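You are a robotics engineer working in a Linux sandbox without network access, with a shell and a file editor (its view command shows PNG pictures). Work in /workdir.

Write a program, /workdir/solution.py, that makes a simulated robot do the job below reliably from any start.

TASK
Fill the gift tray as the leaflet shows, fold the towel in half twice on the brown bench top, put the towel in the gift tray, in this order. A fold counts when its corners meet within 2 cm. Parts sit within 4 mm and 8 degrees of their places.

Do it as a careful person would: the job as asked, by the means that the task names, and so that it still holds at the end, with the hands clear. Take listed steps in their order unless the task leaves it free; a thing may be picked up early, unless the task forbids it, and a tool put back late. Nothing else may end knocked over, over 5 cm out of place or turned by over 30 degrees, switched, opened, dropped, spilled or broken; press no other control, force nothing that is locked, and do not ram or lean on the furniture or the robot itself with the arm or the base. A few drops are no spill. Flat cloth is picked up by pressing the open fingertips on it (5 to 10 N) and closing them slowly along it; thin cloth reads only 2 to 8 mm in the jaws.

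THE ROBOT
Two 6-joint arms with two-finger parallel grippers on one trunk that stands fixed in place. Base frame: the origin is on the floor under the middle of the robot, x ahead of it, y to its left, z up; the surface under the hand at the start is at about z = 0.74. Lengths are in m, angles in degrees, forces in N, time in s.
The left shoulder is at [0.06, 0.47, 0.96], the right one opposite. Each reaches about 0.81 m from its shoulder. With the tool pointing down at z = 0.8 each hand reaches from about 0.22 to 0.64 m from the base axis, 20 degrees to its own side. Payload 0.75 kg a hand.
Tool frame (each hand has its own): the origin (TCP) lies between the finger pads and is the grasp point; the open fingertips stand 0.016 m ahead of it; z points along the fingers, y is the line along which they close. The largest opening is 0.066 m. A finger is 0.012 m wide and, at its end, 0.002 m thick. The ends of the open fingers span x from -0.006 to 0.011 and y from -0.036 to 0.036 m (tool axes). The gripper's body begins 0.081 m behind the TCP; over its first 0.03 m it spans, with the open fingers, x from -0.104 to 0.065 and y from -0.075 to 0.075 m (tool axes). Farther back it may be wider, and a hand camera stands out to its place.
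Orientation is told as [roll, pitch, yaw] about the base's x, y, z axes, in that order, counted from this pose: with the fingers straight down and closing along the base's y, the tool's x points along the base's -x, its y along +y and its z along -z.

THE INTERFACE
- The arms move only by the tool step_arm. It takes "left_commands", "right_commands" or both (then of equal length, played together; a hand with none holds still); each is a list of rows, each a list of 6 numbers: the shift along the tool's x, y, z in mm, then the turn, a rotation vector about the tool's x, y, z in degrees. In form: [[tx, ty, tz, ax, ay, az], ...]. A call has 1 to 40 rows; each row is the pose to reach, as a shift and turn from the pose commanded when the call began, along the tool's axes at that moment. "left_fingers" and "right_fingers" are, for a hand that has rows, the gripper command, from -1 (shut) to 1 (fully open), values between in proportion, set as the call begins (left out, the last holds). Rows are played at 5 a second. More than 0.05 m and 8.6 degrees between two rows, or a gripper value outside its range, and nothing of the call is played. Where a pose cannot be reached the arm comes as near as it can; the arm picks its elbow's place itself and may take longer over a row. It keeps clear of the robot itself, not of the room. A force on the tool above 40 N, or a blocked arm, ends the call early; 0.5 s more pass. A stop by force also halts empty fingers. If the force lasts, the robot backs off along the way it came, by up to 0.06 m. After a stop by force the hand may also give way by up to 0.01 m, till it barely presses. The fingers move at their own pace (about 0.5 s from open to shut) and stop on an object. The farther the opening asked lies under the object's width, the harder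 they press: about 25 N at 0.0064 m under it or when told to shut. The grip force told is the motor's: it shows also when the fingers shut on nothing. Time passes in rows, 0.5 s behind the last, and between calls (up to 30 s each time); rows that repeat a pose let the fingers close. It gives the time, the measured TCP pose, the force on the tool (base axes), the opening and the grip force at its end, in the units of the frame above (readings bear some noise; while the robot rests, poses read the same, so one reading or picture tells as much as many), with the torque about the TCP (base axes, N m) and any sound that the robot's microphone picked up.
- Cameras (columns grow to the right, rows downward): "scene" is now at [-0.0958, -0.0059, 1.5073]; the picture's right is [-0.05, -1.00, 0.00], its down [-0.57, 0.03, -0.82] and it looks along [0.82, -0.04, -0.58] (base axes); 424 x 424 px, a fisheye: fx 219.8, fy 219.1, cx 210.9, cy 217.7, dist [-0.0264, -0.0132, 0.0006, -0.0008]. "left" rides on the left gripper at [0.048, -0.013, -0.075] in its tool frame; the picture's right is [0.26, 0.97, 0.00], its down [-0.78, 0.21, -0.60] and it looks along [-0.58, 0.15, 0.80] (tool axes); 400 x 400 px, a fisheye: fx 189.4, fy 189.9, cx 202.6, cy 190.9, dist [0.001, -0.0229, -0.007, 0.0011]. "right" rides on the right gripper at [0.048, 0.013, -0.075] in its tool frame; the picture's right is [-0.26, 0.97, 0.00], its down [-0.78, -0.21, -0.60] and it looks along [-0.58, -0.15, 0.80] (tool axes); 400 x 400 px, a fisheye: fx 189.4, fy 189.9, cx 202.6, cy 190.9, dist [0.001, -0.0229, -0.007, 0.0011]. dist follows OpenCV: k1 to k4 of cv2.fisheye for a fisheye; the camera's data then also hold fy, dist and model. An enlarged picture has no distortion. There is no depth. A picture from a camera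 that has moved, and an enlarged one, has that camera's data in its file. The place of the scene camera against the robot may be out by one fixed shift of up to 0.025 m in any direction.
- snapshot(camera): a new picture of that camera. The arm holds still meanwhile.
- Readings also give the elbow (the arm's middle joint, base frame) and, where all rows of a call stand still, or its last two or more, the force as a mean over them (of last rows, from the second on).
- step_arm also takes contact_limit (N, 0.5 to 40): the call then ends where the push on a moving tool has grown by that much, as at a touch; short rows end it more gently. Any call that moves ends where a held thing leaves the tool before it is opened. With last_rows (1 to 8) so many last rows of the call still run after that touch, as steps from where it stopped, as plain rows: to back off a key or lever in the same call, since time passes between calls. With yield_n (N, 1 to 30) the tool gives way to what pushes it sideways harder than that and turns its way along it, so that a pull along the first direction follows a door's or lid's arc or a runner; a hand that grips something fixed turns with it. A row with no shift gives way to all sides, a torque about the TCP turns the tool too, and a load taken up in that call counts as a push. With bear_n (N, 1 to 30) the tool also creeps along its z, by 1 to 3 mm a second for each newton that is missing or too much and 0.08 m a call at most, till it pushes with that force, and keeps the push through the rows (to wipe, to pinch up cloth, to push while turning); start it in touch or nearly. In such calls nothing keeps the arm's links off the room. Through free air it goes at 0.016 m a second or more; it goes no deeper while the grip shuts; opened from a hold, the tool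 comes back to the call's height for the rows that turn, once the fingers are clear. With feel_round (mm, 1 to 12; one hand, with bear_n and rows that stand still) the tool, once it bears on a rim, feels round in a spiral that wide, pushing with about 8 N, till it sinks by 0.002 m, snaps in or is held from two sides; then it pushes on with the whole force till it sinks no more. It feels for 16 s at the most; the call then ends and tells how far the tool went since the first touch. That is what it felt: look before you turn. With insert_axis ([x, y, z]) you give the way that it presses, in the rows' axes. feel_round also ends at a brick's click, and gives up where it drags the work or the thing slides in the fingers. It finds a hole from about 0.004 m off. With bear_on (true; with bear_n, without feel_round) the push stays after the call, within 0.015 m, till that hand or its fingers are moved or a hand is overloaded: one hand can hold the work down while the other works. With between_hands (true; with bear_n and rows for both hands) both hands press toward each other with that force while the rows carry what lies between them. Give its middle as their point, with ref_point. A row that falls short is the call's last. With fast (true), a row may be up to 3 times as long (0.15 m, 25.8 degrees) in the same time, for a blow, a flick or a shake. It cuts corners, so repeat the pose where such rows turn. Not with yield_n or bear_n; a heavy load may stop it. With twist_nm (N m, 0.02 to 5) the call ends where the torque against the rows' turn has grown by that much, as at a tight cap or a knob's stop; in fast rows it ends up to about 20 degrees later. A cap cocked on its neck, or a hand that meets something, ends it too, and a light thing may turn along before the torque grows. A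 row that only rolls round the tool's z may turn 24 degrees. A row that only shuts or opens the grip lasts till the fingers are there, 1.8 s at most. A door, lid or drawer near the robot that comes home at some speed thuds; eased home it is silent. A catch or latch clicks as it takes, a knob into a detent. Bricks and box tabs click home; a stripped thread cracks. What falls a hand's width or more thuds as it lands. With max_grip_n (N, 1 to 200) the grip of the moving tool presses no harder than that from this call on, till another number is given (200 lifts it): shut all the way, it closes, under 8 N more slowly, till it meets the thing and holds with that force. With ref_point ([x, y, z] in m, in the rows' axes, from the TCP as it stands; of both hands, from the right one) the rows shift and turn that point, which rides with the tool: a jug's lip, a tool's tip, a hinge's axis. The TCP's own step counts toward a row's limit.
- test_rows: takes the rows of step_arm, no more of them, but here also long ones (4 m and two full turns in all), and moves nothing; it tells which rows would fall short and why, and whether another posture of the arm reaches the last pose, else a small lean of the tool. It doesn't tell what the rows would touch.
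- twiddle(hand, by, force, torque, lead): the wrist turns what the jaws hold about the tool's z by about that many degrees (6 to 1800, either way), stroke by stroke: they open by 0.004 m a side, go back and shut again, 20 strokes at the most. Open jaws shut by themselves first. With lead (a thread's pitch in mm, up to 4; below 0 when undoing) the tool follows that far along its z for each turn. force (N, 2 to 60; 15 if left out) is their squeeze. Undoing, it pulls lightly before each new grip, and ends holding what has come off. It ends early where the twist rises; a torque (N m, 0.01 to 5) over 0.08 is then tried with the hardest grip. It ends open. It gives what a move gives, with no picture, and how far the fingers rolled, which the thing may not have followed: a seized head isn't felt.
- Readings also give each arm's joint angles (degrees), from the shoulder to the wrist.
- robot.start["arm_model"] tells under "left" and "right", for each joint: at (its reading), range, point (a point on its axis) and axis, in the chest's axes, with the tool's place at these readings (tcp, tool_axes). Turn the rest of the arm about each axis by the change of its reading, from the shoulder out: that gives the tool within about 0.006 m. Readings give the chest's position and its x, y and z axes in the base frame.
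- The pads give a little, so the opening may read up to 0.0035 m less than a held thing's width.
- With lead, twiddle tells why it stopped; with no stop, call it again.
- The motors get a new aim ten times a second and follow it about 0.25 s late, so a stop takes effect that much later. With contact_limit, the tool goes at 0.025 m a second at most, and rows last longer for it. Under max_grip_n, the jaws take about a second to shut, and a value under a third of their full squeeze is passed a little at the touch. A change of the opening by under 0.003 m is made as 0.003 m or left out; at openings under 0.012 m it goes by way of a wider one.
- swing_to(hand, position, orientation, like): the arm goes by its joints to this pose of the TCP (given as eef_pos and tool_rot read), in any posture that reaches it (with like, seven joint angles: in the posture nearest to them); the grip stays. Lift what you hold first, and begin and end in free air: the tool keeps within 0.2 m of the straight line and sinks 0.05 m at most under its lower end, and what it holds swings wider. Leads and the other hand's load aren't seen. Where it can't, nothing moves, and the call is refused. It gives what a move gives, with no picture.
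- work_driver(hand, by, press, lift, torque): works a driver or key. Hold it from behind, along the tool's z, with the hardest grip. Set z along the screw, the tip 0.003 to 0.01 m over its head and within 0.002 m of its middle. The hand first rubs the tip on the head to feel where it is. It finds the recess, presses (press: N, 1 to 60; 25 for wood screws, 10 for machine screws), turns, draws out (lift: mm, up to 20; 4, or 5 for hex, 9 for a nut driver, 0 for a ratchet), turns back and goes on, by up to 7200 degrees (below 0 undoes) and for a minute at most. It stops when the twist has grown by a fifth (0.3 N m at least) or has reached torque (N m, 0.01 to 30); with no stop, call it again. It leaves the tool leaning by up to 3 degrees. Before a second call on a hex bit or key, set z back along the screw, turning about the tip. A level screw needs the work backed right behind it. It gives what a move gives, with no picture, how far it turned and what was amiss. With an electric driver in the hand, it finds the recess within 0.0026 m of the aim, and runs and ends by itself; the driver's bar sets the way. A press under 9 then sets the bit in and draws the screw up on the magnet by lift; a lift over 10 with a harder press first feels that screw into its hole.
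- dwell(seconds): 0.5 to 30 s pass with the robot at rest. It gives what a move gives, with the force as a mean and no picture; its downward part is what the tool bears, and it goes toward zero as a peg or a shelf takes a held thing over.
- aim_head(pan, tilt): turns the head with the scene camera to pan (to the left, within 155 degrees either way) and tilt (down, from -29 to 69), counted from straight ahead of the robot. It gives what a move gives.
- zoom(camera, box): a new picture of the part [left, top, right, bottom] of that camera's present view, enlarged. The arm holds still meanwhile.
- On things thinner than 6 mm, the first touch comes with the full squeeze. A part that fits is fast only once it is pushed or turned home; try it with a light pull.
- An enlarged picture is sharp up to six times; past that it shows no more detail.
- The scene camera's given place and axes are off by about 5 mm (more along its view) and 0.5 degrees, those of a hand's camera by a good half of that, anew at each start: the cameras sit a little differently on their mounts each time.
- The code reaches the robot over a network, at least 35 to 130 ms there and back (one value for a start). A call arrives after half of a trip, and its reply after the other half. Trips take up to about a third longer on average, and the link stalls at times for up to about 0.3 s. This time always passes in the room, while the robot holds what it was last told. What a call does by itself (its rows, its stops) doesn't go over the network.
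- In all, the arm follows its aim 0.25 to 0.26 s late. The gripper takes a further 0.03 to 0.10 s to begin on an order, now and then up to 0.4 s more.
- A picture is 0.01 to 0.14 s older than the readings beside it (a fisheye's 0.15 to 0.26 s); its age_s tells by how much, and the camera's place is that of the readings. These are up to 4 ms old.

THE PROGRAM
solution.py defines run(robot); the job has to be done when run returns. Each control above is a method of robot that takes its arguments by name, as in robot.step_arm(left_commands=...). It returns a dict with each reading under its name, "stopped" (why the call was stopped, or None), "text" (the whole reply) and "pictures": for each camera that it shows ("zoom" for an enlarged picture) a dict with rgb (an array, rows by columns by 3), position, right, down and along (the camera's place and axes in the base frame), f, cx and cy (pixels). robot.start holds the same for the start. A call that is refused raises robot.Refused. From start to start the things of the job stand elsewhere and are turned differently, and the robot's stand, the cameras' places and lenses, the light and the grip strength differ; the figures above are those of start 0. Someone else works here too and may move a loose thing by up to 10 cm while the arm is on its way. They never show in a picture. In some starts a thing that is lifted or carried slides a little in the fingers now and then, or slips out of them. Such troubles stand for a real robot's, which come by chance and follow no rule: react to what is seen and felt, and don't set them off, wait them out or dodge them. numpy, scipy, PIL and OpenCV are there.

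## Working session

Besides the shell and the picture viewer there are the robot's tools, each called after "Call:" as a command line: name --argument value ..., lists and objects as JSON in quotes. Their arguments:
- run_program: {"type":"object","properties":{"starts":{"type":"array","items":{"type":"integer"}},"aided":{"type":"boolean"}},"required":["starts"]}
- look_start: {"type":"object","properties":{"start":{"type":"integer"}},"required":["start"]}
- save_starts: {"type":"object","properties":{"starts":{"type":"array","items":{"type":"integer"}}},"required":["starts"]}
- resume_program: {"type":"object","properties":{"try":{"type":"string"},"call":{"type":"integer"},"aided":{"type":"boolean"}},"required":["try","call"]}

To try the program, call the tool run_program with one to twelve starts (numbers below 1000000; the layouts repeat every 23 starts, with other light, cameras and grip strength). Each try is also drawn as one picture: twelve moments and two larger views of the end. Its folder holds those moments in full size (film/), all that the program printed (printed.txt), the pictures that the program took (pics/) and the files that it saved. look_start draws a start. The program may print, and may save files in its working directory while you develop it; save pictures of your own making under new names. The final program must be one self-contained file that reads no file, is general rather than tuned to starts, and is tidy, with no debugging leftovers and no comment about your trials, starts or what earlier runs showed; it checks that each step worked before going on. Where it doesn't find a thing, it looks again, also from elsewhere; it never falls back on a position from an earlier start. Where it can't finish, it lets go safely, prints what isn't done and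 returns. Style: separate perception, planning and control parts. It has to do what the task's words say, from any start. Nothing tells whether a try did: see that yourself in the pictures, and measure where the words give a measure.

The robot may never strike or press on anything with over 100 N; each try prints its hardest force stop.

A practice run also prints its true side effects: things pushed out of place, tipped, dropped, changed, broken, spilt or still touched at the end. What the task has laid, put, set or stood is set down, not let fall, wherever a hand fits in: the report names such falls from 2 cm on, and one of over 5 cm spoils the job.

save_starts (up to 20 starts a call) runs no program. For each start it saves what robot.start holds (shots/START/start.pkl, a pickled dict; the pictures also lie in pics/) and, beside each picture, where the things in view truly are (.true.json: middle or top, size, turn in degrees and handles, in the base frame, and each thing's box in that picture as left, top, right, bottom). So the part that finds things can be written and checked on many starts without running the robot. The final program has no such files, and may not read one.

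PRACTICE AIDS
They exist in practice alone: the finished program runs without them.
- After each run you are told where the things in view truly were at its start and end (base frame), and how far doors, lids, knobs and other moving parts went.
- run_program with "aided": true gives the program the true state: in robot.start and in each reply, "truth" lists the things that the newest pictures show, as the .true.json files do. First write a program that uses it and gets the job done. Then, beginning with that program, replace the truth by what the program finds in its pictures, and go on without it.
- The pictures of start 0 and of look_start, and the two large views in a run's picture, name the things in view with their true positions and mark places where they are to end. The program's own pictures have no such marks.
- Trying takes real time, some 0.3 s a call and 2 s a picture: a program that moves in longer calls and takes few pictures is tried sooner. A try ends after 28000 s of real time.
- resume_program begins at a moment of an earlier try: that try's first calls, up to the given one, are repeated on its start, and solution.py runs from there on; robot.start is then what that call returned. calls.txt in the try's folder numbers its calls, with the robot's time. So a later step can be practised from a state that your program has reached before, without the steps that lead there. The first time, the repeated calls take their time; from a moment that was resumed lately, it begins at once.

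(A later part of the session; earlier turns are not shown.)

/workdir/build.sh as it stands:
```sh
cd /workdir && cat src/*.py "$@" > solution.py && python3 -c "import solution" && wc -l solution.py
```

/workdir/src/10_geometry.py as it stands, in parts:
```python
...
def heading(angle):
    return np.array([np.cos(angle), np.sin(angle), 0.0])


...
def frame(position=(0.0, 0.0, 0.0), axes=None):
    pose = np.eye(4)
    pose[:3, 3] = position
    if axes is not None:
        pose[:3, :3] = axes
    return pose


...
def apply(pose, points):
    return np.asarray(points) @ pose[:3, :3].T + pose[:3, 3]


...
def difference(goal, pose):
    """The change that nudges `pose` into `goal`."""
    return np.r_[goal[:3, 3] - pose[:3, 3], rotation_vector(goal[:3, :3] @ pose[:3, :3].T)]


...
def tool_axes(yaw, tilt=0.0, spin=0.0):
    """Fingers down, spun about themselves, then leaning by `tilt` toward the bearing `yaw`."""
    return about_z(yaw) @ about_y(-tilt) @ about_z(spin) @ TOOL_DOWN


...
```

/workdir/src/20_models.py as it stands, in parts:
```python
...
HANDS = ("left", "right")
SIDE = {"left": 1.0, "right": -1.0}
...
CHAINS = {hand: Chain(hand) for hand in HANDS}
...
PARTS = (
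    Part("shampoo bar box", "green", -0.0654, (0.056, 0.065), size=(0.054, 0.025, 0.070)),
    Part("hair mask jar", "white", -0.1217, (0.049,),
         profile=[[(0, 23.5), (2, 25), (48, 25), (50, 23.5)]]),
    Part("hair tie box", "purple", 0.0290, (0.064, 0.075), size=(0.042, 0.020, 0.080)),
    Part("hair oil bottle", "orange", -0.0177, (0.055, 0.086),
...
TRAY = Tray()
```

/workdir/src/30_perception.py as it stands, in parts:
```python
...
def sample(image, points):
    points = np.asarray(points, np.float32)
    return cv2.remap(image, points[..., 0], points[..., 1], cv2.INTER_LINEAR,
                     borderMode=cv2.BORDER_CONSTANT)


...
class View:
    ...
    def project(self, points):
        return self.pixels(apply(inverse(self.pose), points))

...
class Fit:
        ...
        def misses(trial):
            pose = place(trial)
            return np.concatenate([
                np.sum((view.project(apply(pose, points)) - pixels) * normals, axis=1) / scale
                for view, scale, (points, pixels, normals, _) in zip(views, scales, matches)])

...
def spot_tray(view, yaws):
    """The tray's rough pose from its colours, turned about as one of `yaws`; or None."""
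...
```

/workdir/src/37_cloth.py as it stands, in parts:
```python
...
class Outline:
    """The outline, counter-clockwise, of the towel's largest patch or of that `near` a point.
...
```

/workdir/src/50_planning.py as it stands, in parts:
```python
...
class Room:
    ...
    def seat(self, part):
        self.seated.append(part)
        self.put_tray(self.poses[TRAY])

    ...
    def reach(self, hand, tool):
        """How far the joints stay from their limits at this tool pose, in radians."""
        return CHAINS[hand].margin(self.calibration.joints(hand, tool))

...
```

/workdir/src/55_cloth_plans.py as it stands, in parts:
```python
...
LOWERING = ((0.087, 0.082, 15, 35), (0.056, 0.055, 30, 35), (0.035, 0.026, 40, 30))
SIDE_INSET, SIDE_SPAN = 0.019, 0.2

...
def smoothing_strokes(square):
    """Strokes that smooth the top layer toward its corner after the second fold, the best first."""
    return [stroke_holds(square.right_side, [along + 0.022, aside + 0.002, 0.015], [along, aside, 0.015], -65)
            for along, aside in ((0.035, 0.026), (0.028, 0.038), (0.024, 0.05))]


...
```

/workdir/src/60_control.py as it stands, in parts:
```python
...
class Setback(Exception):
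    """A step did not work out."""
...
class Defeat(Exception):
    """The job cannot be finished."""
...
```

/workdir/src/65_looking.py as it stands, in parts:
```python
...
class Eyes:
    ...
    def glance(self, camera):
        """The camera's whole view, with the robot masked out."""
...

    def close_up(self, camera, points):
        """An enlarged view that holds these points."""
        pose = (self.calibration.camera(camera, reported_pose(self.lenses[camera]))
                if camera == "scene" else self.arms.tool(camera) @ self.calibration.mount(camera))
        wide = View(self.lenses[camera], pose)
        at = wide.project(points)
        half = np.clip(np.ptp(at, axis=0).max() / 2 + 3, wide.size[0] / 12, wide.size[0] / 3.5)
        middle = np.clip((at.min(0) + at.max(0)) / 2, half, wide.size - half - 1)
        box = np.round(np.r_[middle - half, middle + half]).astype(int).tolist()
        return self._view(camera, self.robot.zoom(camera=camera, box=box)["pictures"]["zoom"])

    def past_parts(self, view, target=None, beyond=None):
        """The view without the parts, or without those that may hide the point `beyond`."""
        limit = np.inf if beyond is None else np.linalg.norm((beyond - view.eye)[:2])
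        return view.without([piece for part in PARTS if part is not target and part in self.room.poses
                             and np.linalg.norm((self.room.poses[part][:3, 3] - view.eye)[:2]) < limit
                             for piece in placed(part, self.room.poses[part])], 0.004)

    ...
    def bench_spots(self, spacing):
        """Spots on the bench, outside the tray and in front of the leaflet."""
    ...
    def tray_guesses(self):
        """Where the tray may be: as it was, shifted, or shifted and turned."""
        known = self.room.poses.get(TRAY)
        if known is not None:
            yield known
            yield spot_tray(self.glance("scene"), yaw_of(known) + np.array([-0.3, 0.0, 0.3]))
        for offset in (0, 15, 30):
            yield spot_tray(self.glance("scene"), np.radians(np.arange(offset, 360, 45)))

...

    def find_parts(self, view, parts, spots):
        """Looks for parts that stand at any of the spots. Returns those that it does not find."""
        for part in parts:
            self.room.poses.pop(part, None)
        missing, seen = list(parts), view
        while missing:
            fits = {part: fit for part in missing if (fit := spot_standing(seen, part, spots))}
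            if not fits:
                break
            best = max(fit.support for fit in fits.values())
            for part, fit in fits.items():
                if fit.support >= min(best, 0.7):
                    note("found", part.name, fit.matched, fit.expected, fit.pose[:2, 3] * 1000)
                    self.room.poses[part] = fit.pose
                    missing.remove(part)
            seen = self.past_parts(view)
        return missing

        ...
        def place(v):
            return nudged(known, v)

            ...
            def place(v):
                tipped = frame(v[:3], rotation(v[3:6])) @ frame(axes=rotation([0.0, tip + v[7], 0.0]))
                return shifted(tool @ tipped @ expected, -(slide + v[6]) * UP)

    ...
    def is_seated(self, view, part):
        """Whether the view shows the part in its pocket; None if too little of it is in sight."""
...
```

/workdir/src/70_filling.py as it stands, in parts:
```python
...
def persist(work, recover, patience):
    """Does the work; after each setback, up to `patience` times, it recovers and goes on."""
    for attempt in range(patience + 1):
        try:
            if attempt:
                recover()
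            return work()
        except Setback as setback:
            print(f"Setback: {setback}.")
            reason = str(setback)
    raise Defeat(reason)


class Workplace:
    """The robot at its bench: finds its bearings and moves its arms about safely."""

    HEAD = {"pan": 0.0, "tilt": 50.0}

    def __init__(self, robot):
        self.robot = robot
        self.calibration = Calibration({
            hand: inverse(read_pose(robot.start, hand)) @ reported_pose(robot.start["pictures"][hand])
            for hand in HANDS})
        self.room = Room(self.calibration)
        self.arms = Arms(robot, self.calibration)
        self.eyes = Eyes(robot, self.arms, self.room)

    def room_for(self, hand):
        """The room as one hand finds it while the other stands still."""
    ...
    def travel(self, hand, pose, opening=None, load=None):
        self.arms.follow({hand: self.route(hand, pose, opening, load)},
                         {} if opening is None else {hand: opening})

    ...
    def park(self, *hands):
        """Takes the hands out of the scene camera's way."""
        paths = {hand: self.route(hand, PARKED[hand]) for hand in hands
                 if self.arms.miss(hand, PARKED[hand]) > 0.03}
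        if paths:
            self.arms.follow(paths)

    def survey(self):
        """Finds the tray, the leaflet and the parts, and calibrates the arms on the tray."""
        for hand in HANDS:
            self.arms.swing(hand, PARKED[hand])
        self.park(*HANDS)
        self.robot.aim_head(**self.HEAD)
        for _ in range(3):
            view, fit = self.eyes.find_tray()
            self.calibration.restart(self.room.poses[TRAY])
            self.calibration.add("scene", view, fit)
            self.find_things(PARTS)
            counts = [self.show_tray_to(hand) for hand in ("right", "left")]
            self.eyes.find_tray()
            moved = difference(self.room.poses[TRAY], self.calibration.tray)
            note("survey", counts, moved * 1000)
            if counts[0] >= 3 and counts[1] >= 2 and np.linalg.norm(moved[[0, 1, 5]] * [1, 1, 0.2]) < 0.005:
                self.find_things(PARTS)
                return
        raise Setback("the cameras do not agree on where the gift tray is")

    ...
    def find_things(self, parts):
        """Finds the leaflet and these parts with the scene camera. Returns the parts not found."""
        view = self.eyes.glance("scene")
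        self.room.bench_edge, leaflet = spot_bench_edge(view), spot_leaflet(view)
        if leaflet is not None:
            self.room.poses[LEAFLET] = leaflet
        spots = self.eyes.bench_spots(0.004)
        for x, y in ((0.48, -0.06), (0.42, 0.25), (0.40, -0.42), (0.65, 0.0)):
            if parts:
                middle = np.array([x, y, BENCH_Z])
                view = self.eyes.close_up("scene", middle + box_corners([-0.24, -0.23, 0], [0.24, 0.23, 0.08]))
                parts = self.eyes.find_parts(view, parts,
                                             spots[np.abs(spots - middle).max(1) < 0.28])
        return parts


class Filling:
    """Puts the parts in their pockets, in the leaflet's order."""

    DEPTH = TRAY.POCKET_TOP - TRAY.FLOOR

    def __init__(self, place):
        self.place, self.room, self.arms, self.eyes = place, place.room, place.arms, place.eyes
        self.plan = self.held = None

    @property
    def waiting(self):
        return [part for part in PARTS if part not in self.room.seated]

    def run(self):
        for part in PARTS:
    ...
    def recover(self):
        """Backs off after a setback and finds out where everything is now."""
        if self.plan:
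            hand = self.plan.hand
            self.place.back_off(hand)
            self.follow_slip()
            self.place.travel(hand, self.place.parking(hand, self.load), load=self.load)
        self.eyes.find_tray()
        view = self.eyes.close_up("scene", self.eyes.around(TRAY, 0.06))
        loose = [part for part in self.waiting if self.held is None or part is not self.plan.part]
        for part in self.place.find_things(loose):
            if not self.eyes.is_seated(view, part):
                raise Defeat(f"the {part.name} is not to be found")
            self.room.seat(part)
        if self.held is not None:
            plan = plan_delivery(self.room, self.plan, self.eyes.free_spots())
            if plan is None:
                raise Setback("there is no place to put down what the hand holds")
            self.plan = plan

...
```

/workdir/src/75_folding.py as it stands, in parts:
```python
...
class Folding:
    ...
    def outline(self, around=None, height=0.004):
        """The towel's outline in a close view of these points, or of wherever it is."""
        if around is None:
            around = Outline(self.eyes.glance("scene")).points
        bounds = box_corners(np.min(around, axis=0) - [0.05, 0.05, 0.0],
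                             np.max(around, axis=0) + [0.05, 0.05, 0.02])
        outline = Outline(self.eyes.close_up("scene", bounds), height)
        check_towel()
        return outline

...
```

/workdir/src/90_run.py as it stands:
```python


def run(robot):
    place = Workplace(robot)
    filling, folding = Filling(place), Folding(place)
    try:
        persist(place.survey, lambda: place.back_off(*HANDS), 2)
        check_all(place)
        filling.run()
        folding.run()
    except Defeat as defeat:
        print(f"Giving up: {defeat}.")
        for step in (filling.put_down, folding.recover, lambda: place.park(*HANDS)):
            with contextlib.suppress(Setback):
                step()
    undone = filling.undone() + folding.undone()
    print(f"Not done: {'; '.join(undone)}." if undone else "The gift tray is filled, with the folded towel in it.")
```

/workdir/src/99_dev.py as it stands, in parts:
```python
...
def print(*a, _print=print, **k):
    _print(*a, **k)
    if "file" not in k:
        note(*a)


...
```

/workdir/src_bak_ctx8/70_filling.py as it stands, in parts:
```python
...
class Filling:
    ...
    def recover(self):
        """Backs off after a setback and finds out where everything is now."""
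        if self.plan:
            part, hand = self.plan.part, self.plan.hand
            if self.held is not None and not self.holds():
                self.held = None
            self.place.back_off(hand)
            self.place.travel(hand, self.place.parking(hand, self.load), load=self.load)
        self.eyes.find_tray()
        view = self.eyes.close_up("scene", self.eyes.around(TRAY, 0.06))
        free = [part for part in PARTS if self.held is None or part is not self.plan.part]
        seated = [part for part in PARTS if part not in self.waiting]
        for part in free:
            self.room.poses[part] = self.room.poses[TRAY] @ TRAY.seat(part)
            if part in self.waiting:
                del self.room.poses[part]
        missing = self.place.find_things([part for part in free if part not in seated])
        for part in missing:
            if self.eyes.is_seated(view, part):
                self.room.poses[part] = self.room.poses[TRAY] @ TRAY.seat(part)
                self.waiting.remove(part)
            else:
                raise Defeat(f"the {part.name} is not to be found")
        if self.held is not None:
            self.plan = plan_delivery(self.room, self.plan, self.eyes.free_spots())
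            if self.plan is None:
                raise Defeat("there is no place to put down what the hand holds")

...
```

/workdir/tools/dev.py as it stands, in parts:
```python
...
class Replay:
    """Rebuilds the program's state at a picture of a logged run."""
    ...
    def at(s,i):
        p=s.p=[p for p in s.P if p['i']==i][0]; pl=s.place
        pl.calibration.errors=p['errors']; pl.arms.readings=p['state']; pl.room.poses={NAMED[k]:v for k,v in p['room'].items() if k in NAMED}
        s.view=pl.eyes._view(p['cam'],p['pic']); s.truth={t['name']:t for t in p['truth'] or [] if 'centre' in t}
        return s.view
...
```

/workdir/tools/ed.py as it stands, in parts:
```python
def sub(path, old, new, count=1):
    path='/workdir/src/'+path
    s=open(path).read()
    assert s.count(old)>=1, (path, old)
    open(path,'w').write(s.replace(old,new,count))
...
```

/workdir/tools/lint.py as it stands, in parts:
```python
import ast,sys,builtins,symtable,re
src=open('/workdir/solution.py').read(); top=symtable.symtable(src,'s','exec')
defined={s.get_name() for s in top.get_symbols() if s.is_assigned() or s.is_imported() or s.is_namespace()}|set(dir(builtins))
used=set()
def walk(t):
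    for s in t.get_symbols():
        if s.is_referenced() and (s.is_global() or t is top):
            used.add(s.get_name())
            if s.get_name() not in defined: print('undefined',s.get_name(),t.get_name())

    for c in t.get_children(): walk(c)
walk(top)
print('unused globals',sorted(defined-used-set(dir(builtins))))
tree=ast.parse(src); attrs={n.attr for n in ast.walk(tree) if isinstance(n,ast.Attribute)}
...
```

```bash
cd /workdir && cat src/50_planning.py src/00_head.py
```

```text
# ======================================================================================
# Planning: free space, grasps and paths
# ======================================================================================

GRIP_POINT = np.array([0.003, 0.0, 0.004])
AMPLE = 0.085
ROW_STEP, ROW_TURN = 0.03, np.radians(7.0)
PARKED = {hand: frame([0.28, 0.62 * SIDE[hand], 1.06], TOOL_DOWN) for hand in HANDS}


class Room:
    """What stands on the bench, and how far an arm stays from it."""

    def __init__(self, calibration):
        self.calibration = calibration
        self.poses, self.seated, self.bench_edge = {}, [], 0.2
        self.still_arm = []

    def put_tray(self, pose):
        """Puts the tray, with the parts that sit in it, at a pose."""
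        self.poses.update({TRAY: pose, **{part: pose @ TRAY.seat(part) for part in self.seated}})

    def seat(self, part):
        self.seated.append(part)
        self.put_tray(self.poses[TRAY])

    def changed(self, poses):
        """This room with some things moved, or gone where their pose is None."""
        room = copy.copy(self)
        room.poses = {thing: pose for thing, pose in {**self.poses, **poses}.items()
                      if pose is not None}
        return room

    def beside(self, hand, joints):
        """This room with one arm standing still in it. The arms may pass each other closely."""
        room = copy.copy(self)
        room.still_arm = [(KDTree(apply(CHAINS[hand].forward(joints), HAND_BODY)), -0.015),
                          (KDTree(forearm_points(hand, joints)), WRIST_RADIUS - 0.015)]
        return room

    def gap(self, points, without=()):
        """The least distance from the things, the bench, the robot and the next table."""
        x, y, z = points.T
        return min(self.thing_gap(points, without), z.min() - BENCH_Z,
                   np.maximum(x - 0.17, z - 0.80).min(), np.maximum(y + 0.72, z - 0.95).min(),
                   *(tree.query(points, distance_upper_bound=AMPLE + radius)[0].min() - radius
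                     for tree, radius in self.still_arm))

    def thing_gap(self, points, without=()):
        """The least distance of the points from the things on the bench, AMPLE at the most."""
        gap = AMPLE
        for thing, pose in self.poses.items():
            if thing in without:
                continue
            low, high = apply(pose, thing.bounds).min(0), apply(pose, thing.bounds).max(0)
            near = points[np.all((points > low - AMPLE) & (points < high + AMPLE), axis=1)]
            if len(near):
                gap = min(gap, thing.distance(apply(inverse(pose), near)).min())
        return float(gap)

    def reach(self, hand, tool):
        """How far the joints stay from their limits at this tool pose, in radians."""
        return CHAINS[hand].margin(self.calibration.joints(hand, tool))

    def arm_gap(self, hand, joints, shape, without=()):
        """The gap of an arm whose tool carries the points `shape`."""
        return min(self.gap(apply(self.calibration.tool(hand, joints), shape), without),
                   self.gap(forearm_points(hand, joints), without) - WRIST_RADIUS)


def eased(count):
    """Shares of a way for `count` rows that start and end gently."""
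    share = np.arange(1, count + 1) / count
    return share - 0.6 * np.sin(2 * np.pi * share) / (2 * np.pi)


def joint_line(hand, start, end, step=ROW_STEP):
    """Rows of joint angles that sweep from one posture to another."""
    poses = [CHAINS[hand].forward(start + share * (end - start)) for share in np.linspace(0, 1, 9)]
    moves = np.array([difference(b, a) for a, b in itertools.pairwise(poses)])
    count = 8 * 1.6 * max(np.linalg.norm(moves[:, :3], axis=1).max() / (1.4 * step),
                          np.linalg.norm(moves[:, 3:], axis=1).max() / ROW_TURN)
    return [start + share * (end - start) for share in eased(max(1, int(np.ceil(count))))]


def pose_line(start, end, step=ROW_STEP):
    """Tool poses along the straight line from one to another."""
    change = difference(end, start)
    count = 1.6 * max(np.linalg.norm(change[:3]) / (1.4 * step), np.linalg.norm(change[3:]) / ROW_TURN)
    return [nudged(start, share * change) for share in eased(max(1, int(np.ceil(count))))]


def plan_travel(room, hand, start, end, shape, without=()):
    """Rows of joint angles from one posture to another that keep clear of things, or None."""
    chain = CHAINS[hand]

    def raised(joints, lift, pull):
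        pose = chain.forward(joints)
        inward = unit((chain.shoulder - pose[:3, 3]) * [1.0, 1.0, 0.0])
        return chain.limited(chain.backward(shifted(pose, lift * UP + pull * inward)))

    def gap(joints):
        return room.arm_gap(hand, joints, shape, without)

    level = max(chain.forward(start)[2, 3], chain.forward(end)[2, 3])
    ends = gap(start), gap(end)
    best, best_lack = None, 0.008
    for lift, pull in ((None, 0.0), (0.0, 0.0), (0.04, 0.0), (0.08, 0.0), (0.08, 0.06),
                       (0.13, 0.03), (0.13, 0.12), (0.2, 0.1)):
        vias = [] if lift is None else [
            raised(joints, level + lift - chain.forward(joints)[2, 3], pull)
            for joints in (start, end)]
        rows = [row for a, b in itertools.pairwise([start, *vias, end])
                for row in joint_line(hand, a, b)]
        tips = np.array([chain.forward(row)[:3, 3] for row in rows])
        wanted = np.min([np.full(len(rows), 0.03)] + [
            least - 0.001 + 0.15 * np.linalg.norm(tips - chain.forward(joints)[:3, 3], axis=1)
            for least, joints in zip(ends, (start, end))], axis=0)
        lack = max(need - gap(row) for need, row in zip(wanted, rows))
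        if lack <= 0:
            return rows
        if lack < best_lack:
            best, best_lack = rows, lack
    return best


def plan_tray_views(room, hand, tray):
    """Tool poses, as different as may be, from which a hand's camera sees the tray."""
    middle = apply(tray, TRAY.middle)
    toward = bearing(middle - CHAINS[hand].shoulder)
    mount = room.calibration.mount(hand)
    sight = unit([-0.35, 0.08 * SIDE[hand], 0.93])
    wishes = ((0, 0, 0), (0, 5, 85), (0, 5, -85), (40, 30, -30), (-40, 30, 30), (0, 35, 0))
    if hand == "left":
        wishes = ((0, 30, 0), (0, 45, 60), (0, 45, -60), (-25, 20, 10))
    poses = []
    for swing, tilt, spin in np.radians(wishes):
        for distance, lean in itertools.product((0.27, 0.32, 0.38, 0.45, 0.53), (0.0, 0.2, 0.4)):
            axes = tool_axes(toward + swing, tilt + lean, spin)
            pose = frame(middle - axes @ (distance * sight + mount[:3, 3]), axes)
            joints = room.calibration.joints(hand, pose)
            if room.reach(hand, pose) > 0.1 and room.arm_gap(
                    hand, joints, gripper_points(FULL_OPENING)) > 0.039:
                poses.append(pose)
                break
    return poses


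@dataclass
class Transfer:
    """One way to carry a part. `grip` is the tool's pose in its frame as the jaws close."""
    part: Part
    hand: str
    grip: np.ndarray
    goal: np.ndarray
    cost: float
    final: bool = False


# The jaws' play on each side and the least gap from other things, when taking and when releasing.
TAKING, RELEASING = (0.010, 0.006), (0.0035, 0.003)
RELEASE_HEIGHT = 0.002


def squared(part, grip):
    """The grip once the closing jaws have turned a box to face them."""
    skew = 0.0 if part.round else wrap(bearing(grip[:3, 1]), np.pi / 2)
    return frame(axes=about_z(-skew)) @ grip


def gripped(part, grip):
    """The part's pose in the tool's frame once the jaws have shut at this grip."""
    held = inverse(squared(part, grip))
    return shifted(held, [0.0, -apply(held, grip[2, 3] * UP)[1], 0.0])


def grip_width(part, grip):
    between_jaws = part.cloud[part.cloud[:, 2] > grip[2, 3] - 0.018]
    return float(np.ptp(between_jaws @ grip[:3, 1]))


def slid(part, held, opening):
    """The part's pose in the tool's frame, slid down just far enough to fit the opening; or None."""
    room_above = part.height + 0.016 - inverse(held)[2, 3]
    poses = (held @ frame(-slide * UP) for slide in np.arange(0.0, room_above, 0.002))
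    return next((pose for pose in poses if abs(grip_width(part, inverse(pose)) - opening) < 0.006), None)


def open_for(part, grip, play):
    return round(min(FULL_OPENING, grip_width(part, grip) + 2 * play), 3)


def hover_height(part, pose, tool):
    """How far over a grasp the fingertips are well above the part."""
    return max(0.04, apply(pose, part.cloud)[:, 2].max() + 0.035 - tool[2, 3])


def grasp_cost(room, hand, part, pose, grip, purpose):
    """The cost of lowering the hand to this grip on the part at `pose`; inf if it cannot."""
    play, least_gap = purpose
    tool = pose @ grip
    column = [shifted(tool, share * hover_height(part, pose, tool) * UP) for share in (0, 0.5, 1)]
    postures = [room.calibration.joints(hand, each) for each in column[::2]]
    reach = min(map(CHAINS[hand].margin, postures))
    if reach < np.radians(3.0):
        return np.inf
    shape = gripper_points(open_for(part, grip, play))
    if part.distance(apply(grip, shape)).min() < 0.002:
        return np.inf
    gap = AMPLE
    for each in column:
        gap = min(gap, room.gap(apply(each, shape), [part]))
        if gap < least_gap:
            return np.inf
    return (0.2 * (2 * least_gap / min(gap, 0.02)) ** 2 + 0.5 * ramp(reach, 0.35, 0.05)
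            + 0.05 * postures[0][5] ** 2 + 0.1 * postures[0][3] ** 2)


def plan_transfer(room, hand, part, goals, tilts, skews=(0,)):
    """The cheapest way for a hand to take the part and stand it at one of the goals, or None."""
    pose = room.poses[part]
    yaws = np.radians(np.arange(0, 360, 15) if part.round else
                      np.add.outer([0, 90, 180, 270], skews).ravel())
    best = None
    for tilt, height in itertools.product(np.radians(tilts), part.grips):
        cost = 1.5 * tilt ** 2 + 0.25 * (height > part.grips[0])
        if best is not None and cost + 0.1 > best.cost:
            continue
        grips = [frame(height * UP, tool_axes(yaw, tilt)) @ frame(-GRIP_POINT) for yaw in yaws]
        takes = [(grasp_cost(room, hand, part, pose, grip, TAKING)
                  + 12 * max(0.0, grip_width(part, grip) - 2 * part.half.min())
                  + 4 * np.linalg.norm(difference(squared(part, grip), grip)[3:]), grip)
                 for grip in grips if grip_width(part, grip) < FULL_OPENING - 0.01]
        takes = sorted((take for take in takes if take[0] < np.inf), key=lambda take: take[0])
        for take_cost, grip in takes[:1 if part.round else 4]:
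            for goal, turn in itertools.product(goals, yaws if part.round else (0.0, np.pi)):
                goal = goal @ frame(axes=about_z(turn))
                total = cost + take_cost + grasp_cost(
                    room, hand, part, shifted(goal, RELEASE_HEIGHT * UP), squared(part, grip),
                    RELEASING)
                if total < (np.inf if best is None else best.cost):
                    best = Transfer(part, hand, grip, goal, total)
    return best


def plan_insertion(room, part):
    """A transfer by the right hand straight into the part's pocket, or None."""
    seat = room.poses[TRAY] @ TRAY.seat(part)
    plan = plan_transfer(room, "right", part, [seat], (0, 10, -10, 20, -20, 30, 40))
    return plan and dataclasses.replace(plan, final=True)


def plan_relay(room, part, spots):
    """A transfer by either hand to a free spot from where the part is easy to insert, or None."""
    start = room.poses[part][:3, 3]
    post = np.array([0.03, 0.06, 0.09])[:, None] * UP
    crowding = np.array([AMPLE - room.thing_gap(spot + post, [part]) for spot in spots])
    spans = {hand: np.linalg.norm((spots - CHAINS[hand].shoulder)[:, :2], axis=1) for hand in HANDS}
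    ways = np.linalg.norm(spots - start, axis=1)
    turns = np.radians([0] if part.round else [0, 30, 60, 90, 120, 150])
    plans = []
    for hand in HANDS:
        drawback = (12 * crowding + 0.5 * ways + 10.0 * (ways < 0.08)
                    + 8 * np.maximum(spans["right"] - 0.5, 0) + 4 * np.maximum(spans[hand] - 0.55, 0))
        for _ in range(min(4, len(spots))):
            spot = spots[np.argmin(drawback)]
            drawback[np.linalg.norm(spots - spot, axis=1) < 0.06] += 100.0
            first = plan_transfer(room, hand, part, [frame(spot, about_z(turn)) for turn in turns],
                                  (0, 15, -15, 30, 40, 50, 60, 75, 90), (0, 12, -12, 24, -24))
            if first is None:
                continue
            second = plan_insertion(room.changed({part: first.goal}), part)
            if second:
                plans.append(dataclasses.replace(first, cost=first.cost + second.cost))
                break
    return min(plans, key=lambda plan: plan.cost, default=None)


def plan_delivery(room, plan, spots):
    """A new goal for a part in the hand: its pocket if that was meant, else a free spot; or None."""
    part, hand, grip = plan.part, plan.hand, squared(plan.part, plan.grip)
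    yaws = np.radians(np.arange(0, 360, 15))
    seat = room.poses[TRAY] @ TRAY.seat(part)
    goals = [(seat @ frame(axes=about_z(yaw)), True) for yaw in yaws[::1 if part.round else 12]
             if plan.final]
    spans = np.linalg.norm((spots - CHAINS["right"].shoulder)[:, :2], axis=1)
    goals += [(frame(spot, about_z(yaw)), False)
              for spot in spots[np.argsort(np.abs(spans - 0.45))[:200:8]] for yaw in yaws[::3]]
    plans = [Transfer(part, hand, grip, goal, 5.0 * (not final) + grasp_cost(
        room, hand, part, shifted(goal, RELEASE_HEIGHT * UP), grip, RELEASING), final)
        for goal, final in goals]
    return min((plan for plan in plans if plan.cost < np.inf), key=lambda plan: plan.cost,
               default=None)


def plan_next(room, waiting, spots):
    """The next transfer. Parts that will be hard to reach in their turn are moved closer first."""
    seats = {part: room.poses[TRAY] @ TRAY.seat(part) for part in waiting}
    later = {part: room.changed({other: seats[other] for other in waiting[:index]})
             for index, part in enumerate(waiting)}
    direct = {part: plan_insertion(later[part], part) for part in waiting}
    awkward = [part for part in waiting if direct[part] is None or direct[part].cost > 3.0]
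    for part in awkward:
        relay = plan_relay(room, part, spots)
        if relay and (direct[part] is None or relay.cost < direct[part].cost - 0.5):
            return relay
    for part in awkward:
        if direct[part] or part is not waiting[0] and plan_relay(later[part], part, spots):
            continue
        others = sorted((other for other in waiting if other is not part), key=lambda other:
                        np.linalg.norm((room.poses[other] - room.poses[part])[:3, 3]))
        for blockers in (*itertools.combinations(others[:4], 1), *itertools.combinations(others[:4], 2)):
            if plan_relay(room.changed(dict.fromkeys(blockers)), part, spots):
                for blocker in blockers:
                    if relay := plan_relay(room, blocker, spots):
                        return relay
    return direct[waiting[0]]
"""Fills the gift tray, folds the towel in half twice on the bench and lays it in the tray."""

import contextlib
import copy
import dataclasses
import functools
import itertools
from dataclasses import dataclass

import cv2
import numpy as np
from scipy.ndimage import gaussian_filter1d, maximum_filter1d
from scipy.optimize import least_squares
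from scipy.spatial import KDTree
from scipy.spatial.transform import Rotation
```

```bash
cd /workdir && cat > /tmp/e.py <<'E'
exec(open('tools/ed.py').read())
sub('55_cloth_plans.py','SIDE_INSET, SIDE_SPAN = 0.019, 0.2','SIDE_INSET, SIDE_SPAN = 0.0175, 0.2')
sub('55_cloth_plans.py','[along + 0.022, aside + 0.002, 0.015]','[along + 0.013, aside + 0.002, 0.015]')
sub('55_cloth_plans.py','((0.035, 0.026), (0.028, 0.038), (0.024, 0.05))','((0.038, 0.026), (0.031, 0.038), (0.027, 0.05))')
sub('65_looking.py','''    def close_up(self, camera, points):''','''    def aim_head(self, pan):
        self.robot.aim_head(pan=pan, tilt=50.0)

    def look_round(self):
        """Views of the scene camera: two as the head stands, then with the head turned other ways."""
        for pan in (None, None, -20.0, 20.0, 0.0):
            if pan is not None:
                self.aim_head(pan)
            yield self.glance("scene")

    def close_up(self, camera, points):''')
sub('65_looking.py','''        for offset in (0, 15, 30):
            yield spot_tray(self.glance("scene"), np.radians(np.arange(offset, 360, 45)))''','''        for offset, view in zip(itertools.cycle((0, 15, 30)), self.look_round()):
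            yield spot_tray(view, np.radians(np.arange(offset, 360, 45)))''')
sub('65_looking.py','''    def find_parts(self, view, parts, spots):''','''    def find_towel(self):
        """The towel's rough outline, wherever it lies."""
        for outline in map(Outline, self.look_round()):
            if outline.area > 0.003:
                return outline
        raise Setback("the towel is not to be seen")

    def find_parts(self, view, parts, spots):''')
sub('75_folding.py','''            around = Outline(self.eyes.glance("scene")).points''','''            around = self.eyes.find_towel().points''')
sub('70_filling.py','''    HEAD = {"pan": 0.0, "tilt": 50.0}

    def __init__(self, robot):
        self.robot = robot
''','''    def __init__(self, robot):
''')
sub('70_filling.py','self.robot.aim_head(**self.HEAD)','self.eyes.aim_head(0.0)')
sub('70_filling.py','''                self.find_things(PARTS)
                return
''','''                for part in self.find_things(PARTS):
                    self.search(part, HANDS)
                return
''')
sub('70_filling.py','''        return parts


class Filling:''','''        return parts

    def search(self, part, hands):
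        """Looks from above, with the cameras of these hands, for a part that the scene camera misses."""
        spots = self.eyes.bench_spots(0.004)
        for hand in hands:
            for pose in plan_lookouts(hand):
                if part not in self.room.poses:
                    self.travel(hand, pose)
                    view = self.eyes.past_parts(self.eyes.glance(hand))
                    self.eyes.find_parts(view, [part], spots[np.linalg.norm(spots - view.eye, axis=1) < 0.5])
            self.park(hand)
        if part not in self.room.poses:
            raise Setback(f"the {part.name} is not to be found")


class Filling:''')
sub('70_filling.py','''            if not self.eyes.is_seated(view, part):
                raise Defeat(f"the {part.name} is not to be found")
            self.room.seat(part)
''','''            if self.eyes.is_seated(view, part):
                self.room.seat(part)
            else:
                self.place.search(part, [hand for hand in HANDS if self.held is None or hand != self.plan.hand])
''')
sub('70_filling.py','''    """Does the work; after each setback, up to `patience` times, it recovers and goes on."""''','''    """Does the work; after each setback, up to `patience` times, it recovers and goes on.

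    A picture from which nothing can be worked out counts as a setback too.
    """''')
sub('70_filling.py','''        except Setback as setback:
            print''','''        except (Setback, ValueError, cv2.error) as setback:
            print''')
sub('50_planning.py','''@dataclass
class Transfer:''','''def plan_lookouts(hand):
    """Tool poses, well above anything on the bench, from which a hand's camera sees its half of it."""
    return [frame(CHAINS[hand].shoulder + span * heading(way), tool_axes(way, 0.0))
            for span, way in zip((0.3, 0.42, 0.45), -SIDE[hand] * np.radians([10, 35, 62]))]


@dataclass
class Transfer:''')
sub('90_run.py','''    except Defeat as defeat:
        print(f"Giving up: {defeat}.")
        for step in (filling.put_down, folding.recover, lambda: place.park(*HANDS)):
            with contextlib.suppress(Setback):''','''    except Exception as trouble:
        print(f"Giving up: {trouble}.")
        note(traceback.format_exc())
        for step in (filling.put_down, folding.recover, lambda: place.park(*HANDS)):
            with contextlib.suppress(Exception):''')
E
python3 /tmp/e.py; sh build.sh; grep -n "place.robot\|self.robot" src/7*.py src/99_dev.py | head; sed -n '/^def tool_axes/,/^$/p' src/10_geometry.py; cat > /tmp/k1.py <<'E'
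exec(open('/workdir/tools/dev.py').read())
import re
R=Replay('100_start129')
for h in HANDS:
    print(h,[(p[:3,3].round(2).tolist(),round(np.degrees(R.place.room.reach(h,p)))) for p in plan_lookouts(h)])
def note(*a): pass
for run in ('100_start129','100_start117','099_start116'):
  R=Replay(run)
  for i in [int(m) for m in re.findall(r'\[(\d+) \d+s\] sight',open(f'runs/{run}/notes.txt').read())][2::2]:
    v=R.at(i); room=R.place.room; room.bench_edge=0.22; out=[]
    spots=R.place.eyes.bench_spots(0.004); spots=spots[np.linalg.norm(spots-v.eye,axis=1)<0.5]
    for part in PARTS:
        keep=room.poses.pop(part,None); t=time.time()
        miss=R.place.eyes.find_parts(R.place.eyes.past_parts(v),[part],spots)
        u=v.project(apply(keep,part.middle)); vis=bool(sample(v.open,u[None,None])[0,0]>0.9) and np.linalg.norm(keep[:3,3]-v.eye)<0.5
        out.append((vis,None if miss else round(1000*np.linalg.norm((room.poses[part]-keep)[:2,3])))); room.poses[part]=keep
    print(run,i,R.p['cam'],out)
E
python3 /tmp/k1.py
```

```text
3270 solution.py
src/99_dev.py:83:        self.robot, self.start, self.Refused = robot, robot.start, robot.Refused
src/99_dev.py:102:            r = getattr(self.robot, name)(**kw)
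src/99_dev.py:124:    place = Workplace(robot)
def tool_axes(yaw, tilt=0.0, spin=0.0):
    """Fingers down, spun about themselves, then leaning by `tilt` toward the bearing `yaw`."""
    return about_z(yaw) @ about_y(-tilt) @ about_z(spin) @ TOOL_DOWN

left [([0.36, 0.42, 0.96], 42), ([0.4, 0.23, 0.96], 47), ([0.27, 0.07, 0.96], 44)]
right [([0.36, -0.42, 0.96], 42), ([0.4, -0.23, 0.96], 46), ([0.27, -0.07, 0.96], 43)]
100_start129 17 right [(False, None), (False, None), (False, None), (False, None), (False, None), (False, None)]
100_start129 23 right [(False, None), (False, None), (False, None), (False, None), (False, None), (False, None)]
100_start129 31 left [(False, None), (False, None), (np.True_, 11), (np.True_, 9), (False, None), (False, None)]
100_start129 37 left [(np.True_, 10), (False, None), (np.True_, 13), (False, None), (np.True_, 10), (np.True_, 9)]
100_start117 17 right [(False, None), (False, None), (False, None), (False, None), (False, None), (False, None)]
100_start117 23 right [(False, None), (np.True_, None), (False, None), (False, None), (False, None), (False, None)]
100_start117 31 left [(np.True_, 23), (False, None), (False, None), (False, None), (False, None), (False, None)]
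100_start117 37 left [(np.True_, None), (np.True_, None), (False, None), (np.True_, 14), (False, None), (False, None)]
099_start116 17 right [(False, None), (False, None), (False, None), (False, None), (False, None), (False, None)]
099_start116 23 right [(False, None), (False, None), (False, None), (False, None), (False, None), (False, None)]
099_start116 31 left [(False, None), (False, None), (False, None), (False, None), (False, None), (False, None)]
099_start116 37 left [(False, None), (False, None), (False, None), (False, None), (False, None), (False, None)]
```

```bash
cd /workdir && sed -n 96,150p src/99_dev.py
```

```text
            r["extra"] = copy.deepcopy(DEV.get("extra"))
            r["room"] = {getattr(k, "name", "tray"): v.copy() for k, v in DEV["place"].room.poses.items()}
        DEV["log"].append((name, kw, r))

    def __getattr__(self, name):
        def call(**kw):
            r = getattr(self.robot, name)(**kw)
            self.keep(name, copy.deepcopy(kw), r)
            return r
        return call


_init = Workplace.__init__


def _logged_init(self, robot):
    _init(self, robot)
    DEV["place"] = self


Workplace.__init__ = _logged_init
_run = run


def resumed(robot):
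    state = RESUME[min(RESUME, key=lambda k: abs(k[0] - robot.start["time_s"]) + 1000 * np.abs(np.subtract(k[1], robot.start["left_eef_pos"])).sum())]
    DEV["log"][0][2]["base"] = state
    robot.start = {**robot.start, "pictures": {c: robot.snapshot(camera=c)["pictures"][c] for c in ("scene", *HANDS)}}
    place = Workplace(robot)
    place.calibration.mounts, place.calibration.errors = state["mounts"], state["errors"]
    named = {"tray": TRAY, **{p.name: p for p in (*PARTS, LEAFLET)}}
    place.room.poses = {named[k]: v for k, v in state["room"].items() if k in named}
    place.eyes.balances = dict(state["balances"])
    place.room.seated = [p for p in PARTS if p in place.room.poses and np.linalg.norm(difference(place.room.poses[p], place.room.poses[TRAY] @ TRAY.seat(p))[:3]) < 0.015]
    if state.get("command"):
        place.arms.command = dict(state["command"])
        for hand in HANDS:
            place.arms._learn(hand)
    DEV["extra"] = state.get("extra") or {}
    place.room.bench_edge = spot_bench_edge(place.eyes.glance("scene"))
    return place


def run(robot):
    t0 = time.time()
    try:
        if robot.start["time_s"] > 1:
            experiment(resumed(Logged(robot)))
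        else:
            _run(Logged(robot))
    except Exception:
        print(" | ".join(l.strip()[20:] if "File" in l else l for l in traceback.format_exc().splitlines() if "File" in l or not l.startswith(" "))[-300:])
    finally:
        note("real", time.time() - t0, "cpu", time.process_time())
        pickle.dump(DEV["log"], open("log.pkl", "wb"))
```

```bash
cd /workdir && cat > exp_search.py <<'E'


_survey = Workplace.survey


def _hiding_survey(self):
    _survey(self)
    part = PARTS[int(1e5 * abs(self.room.poses[TRAY][0, 3])) % 6]
    before = self.room.poses.pop(part)
    try:
        self.search(part, HANDS)
        note("SEARCH", part.name, 1000 * difference(self.room.poses[part], before))
    except Setback as s:
        note("SEARCH failed", part.name, before[:2, 3] * 1000, s)
        self.room.poses[part] = before
        self.park(*HANDS)


Workplace.survey = _hiding_survey
E
sh build.sh exp_search.py; python3 tools/lint.py; rm -rf src_bak_ctx15a; cp -r src src_bak_ctx15a
```

```text
3289 solution.py
undefined experiment run
unused globals ['Chain', 'check_folds', 'zlib']
unused methods []
```

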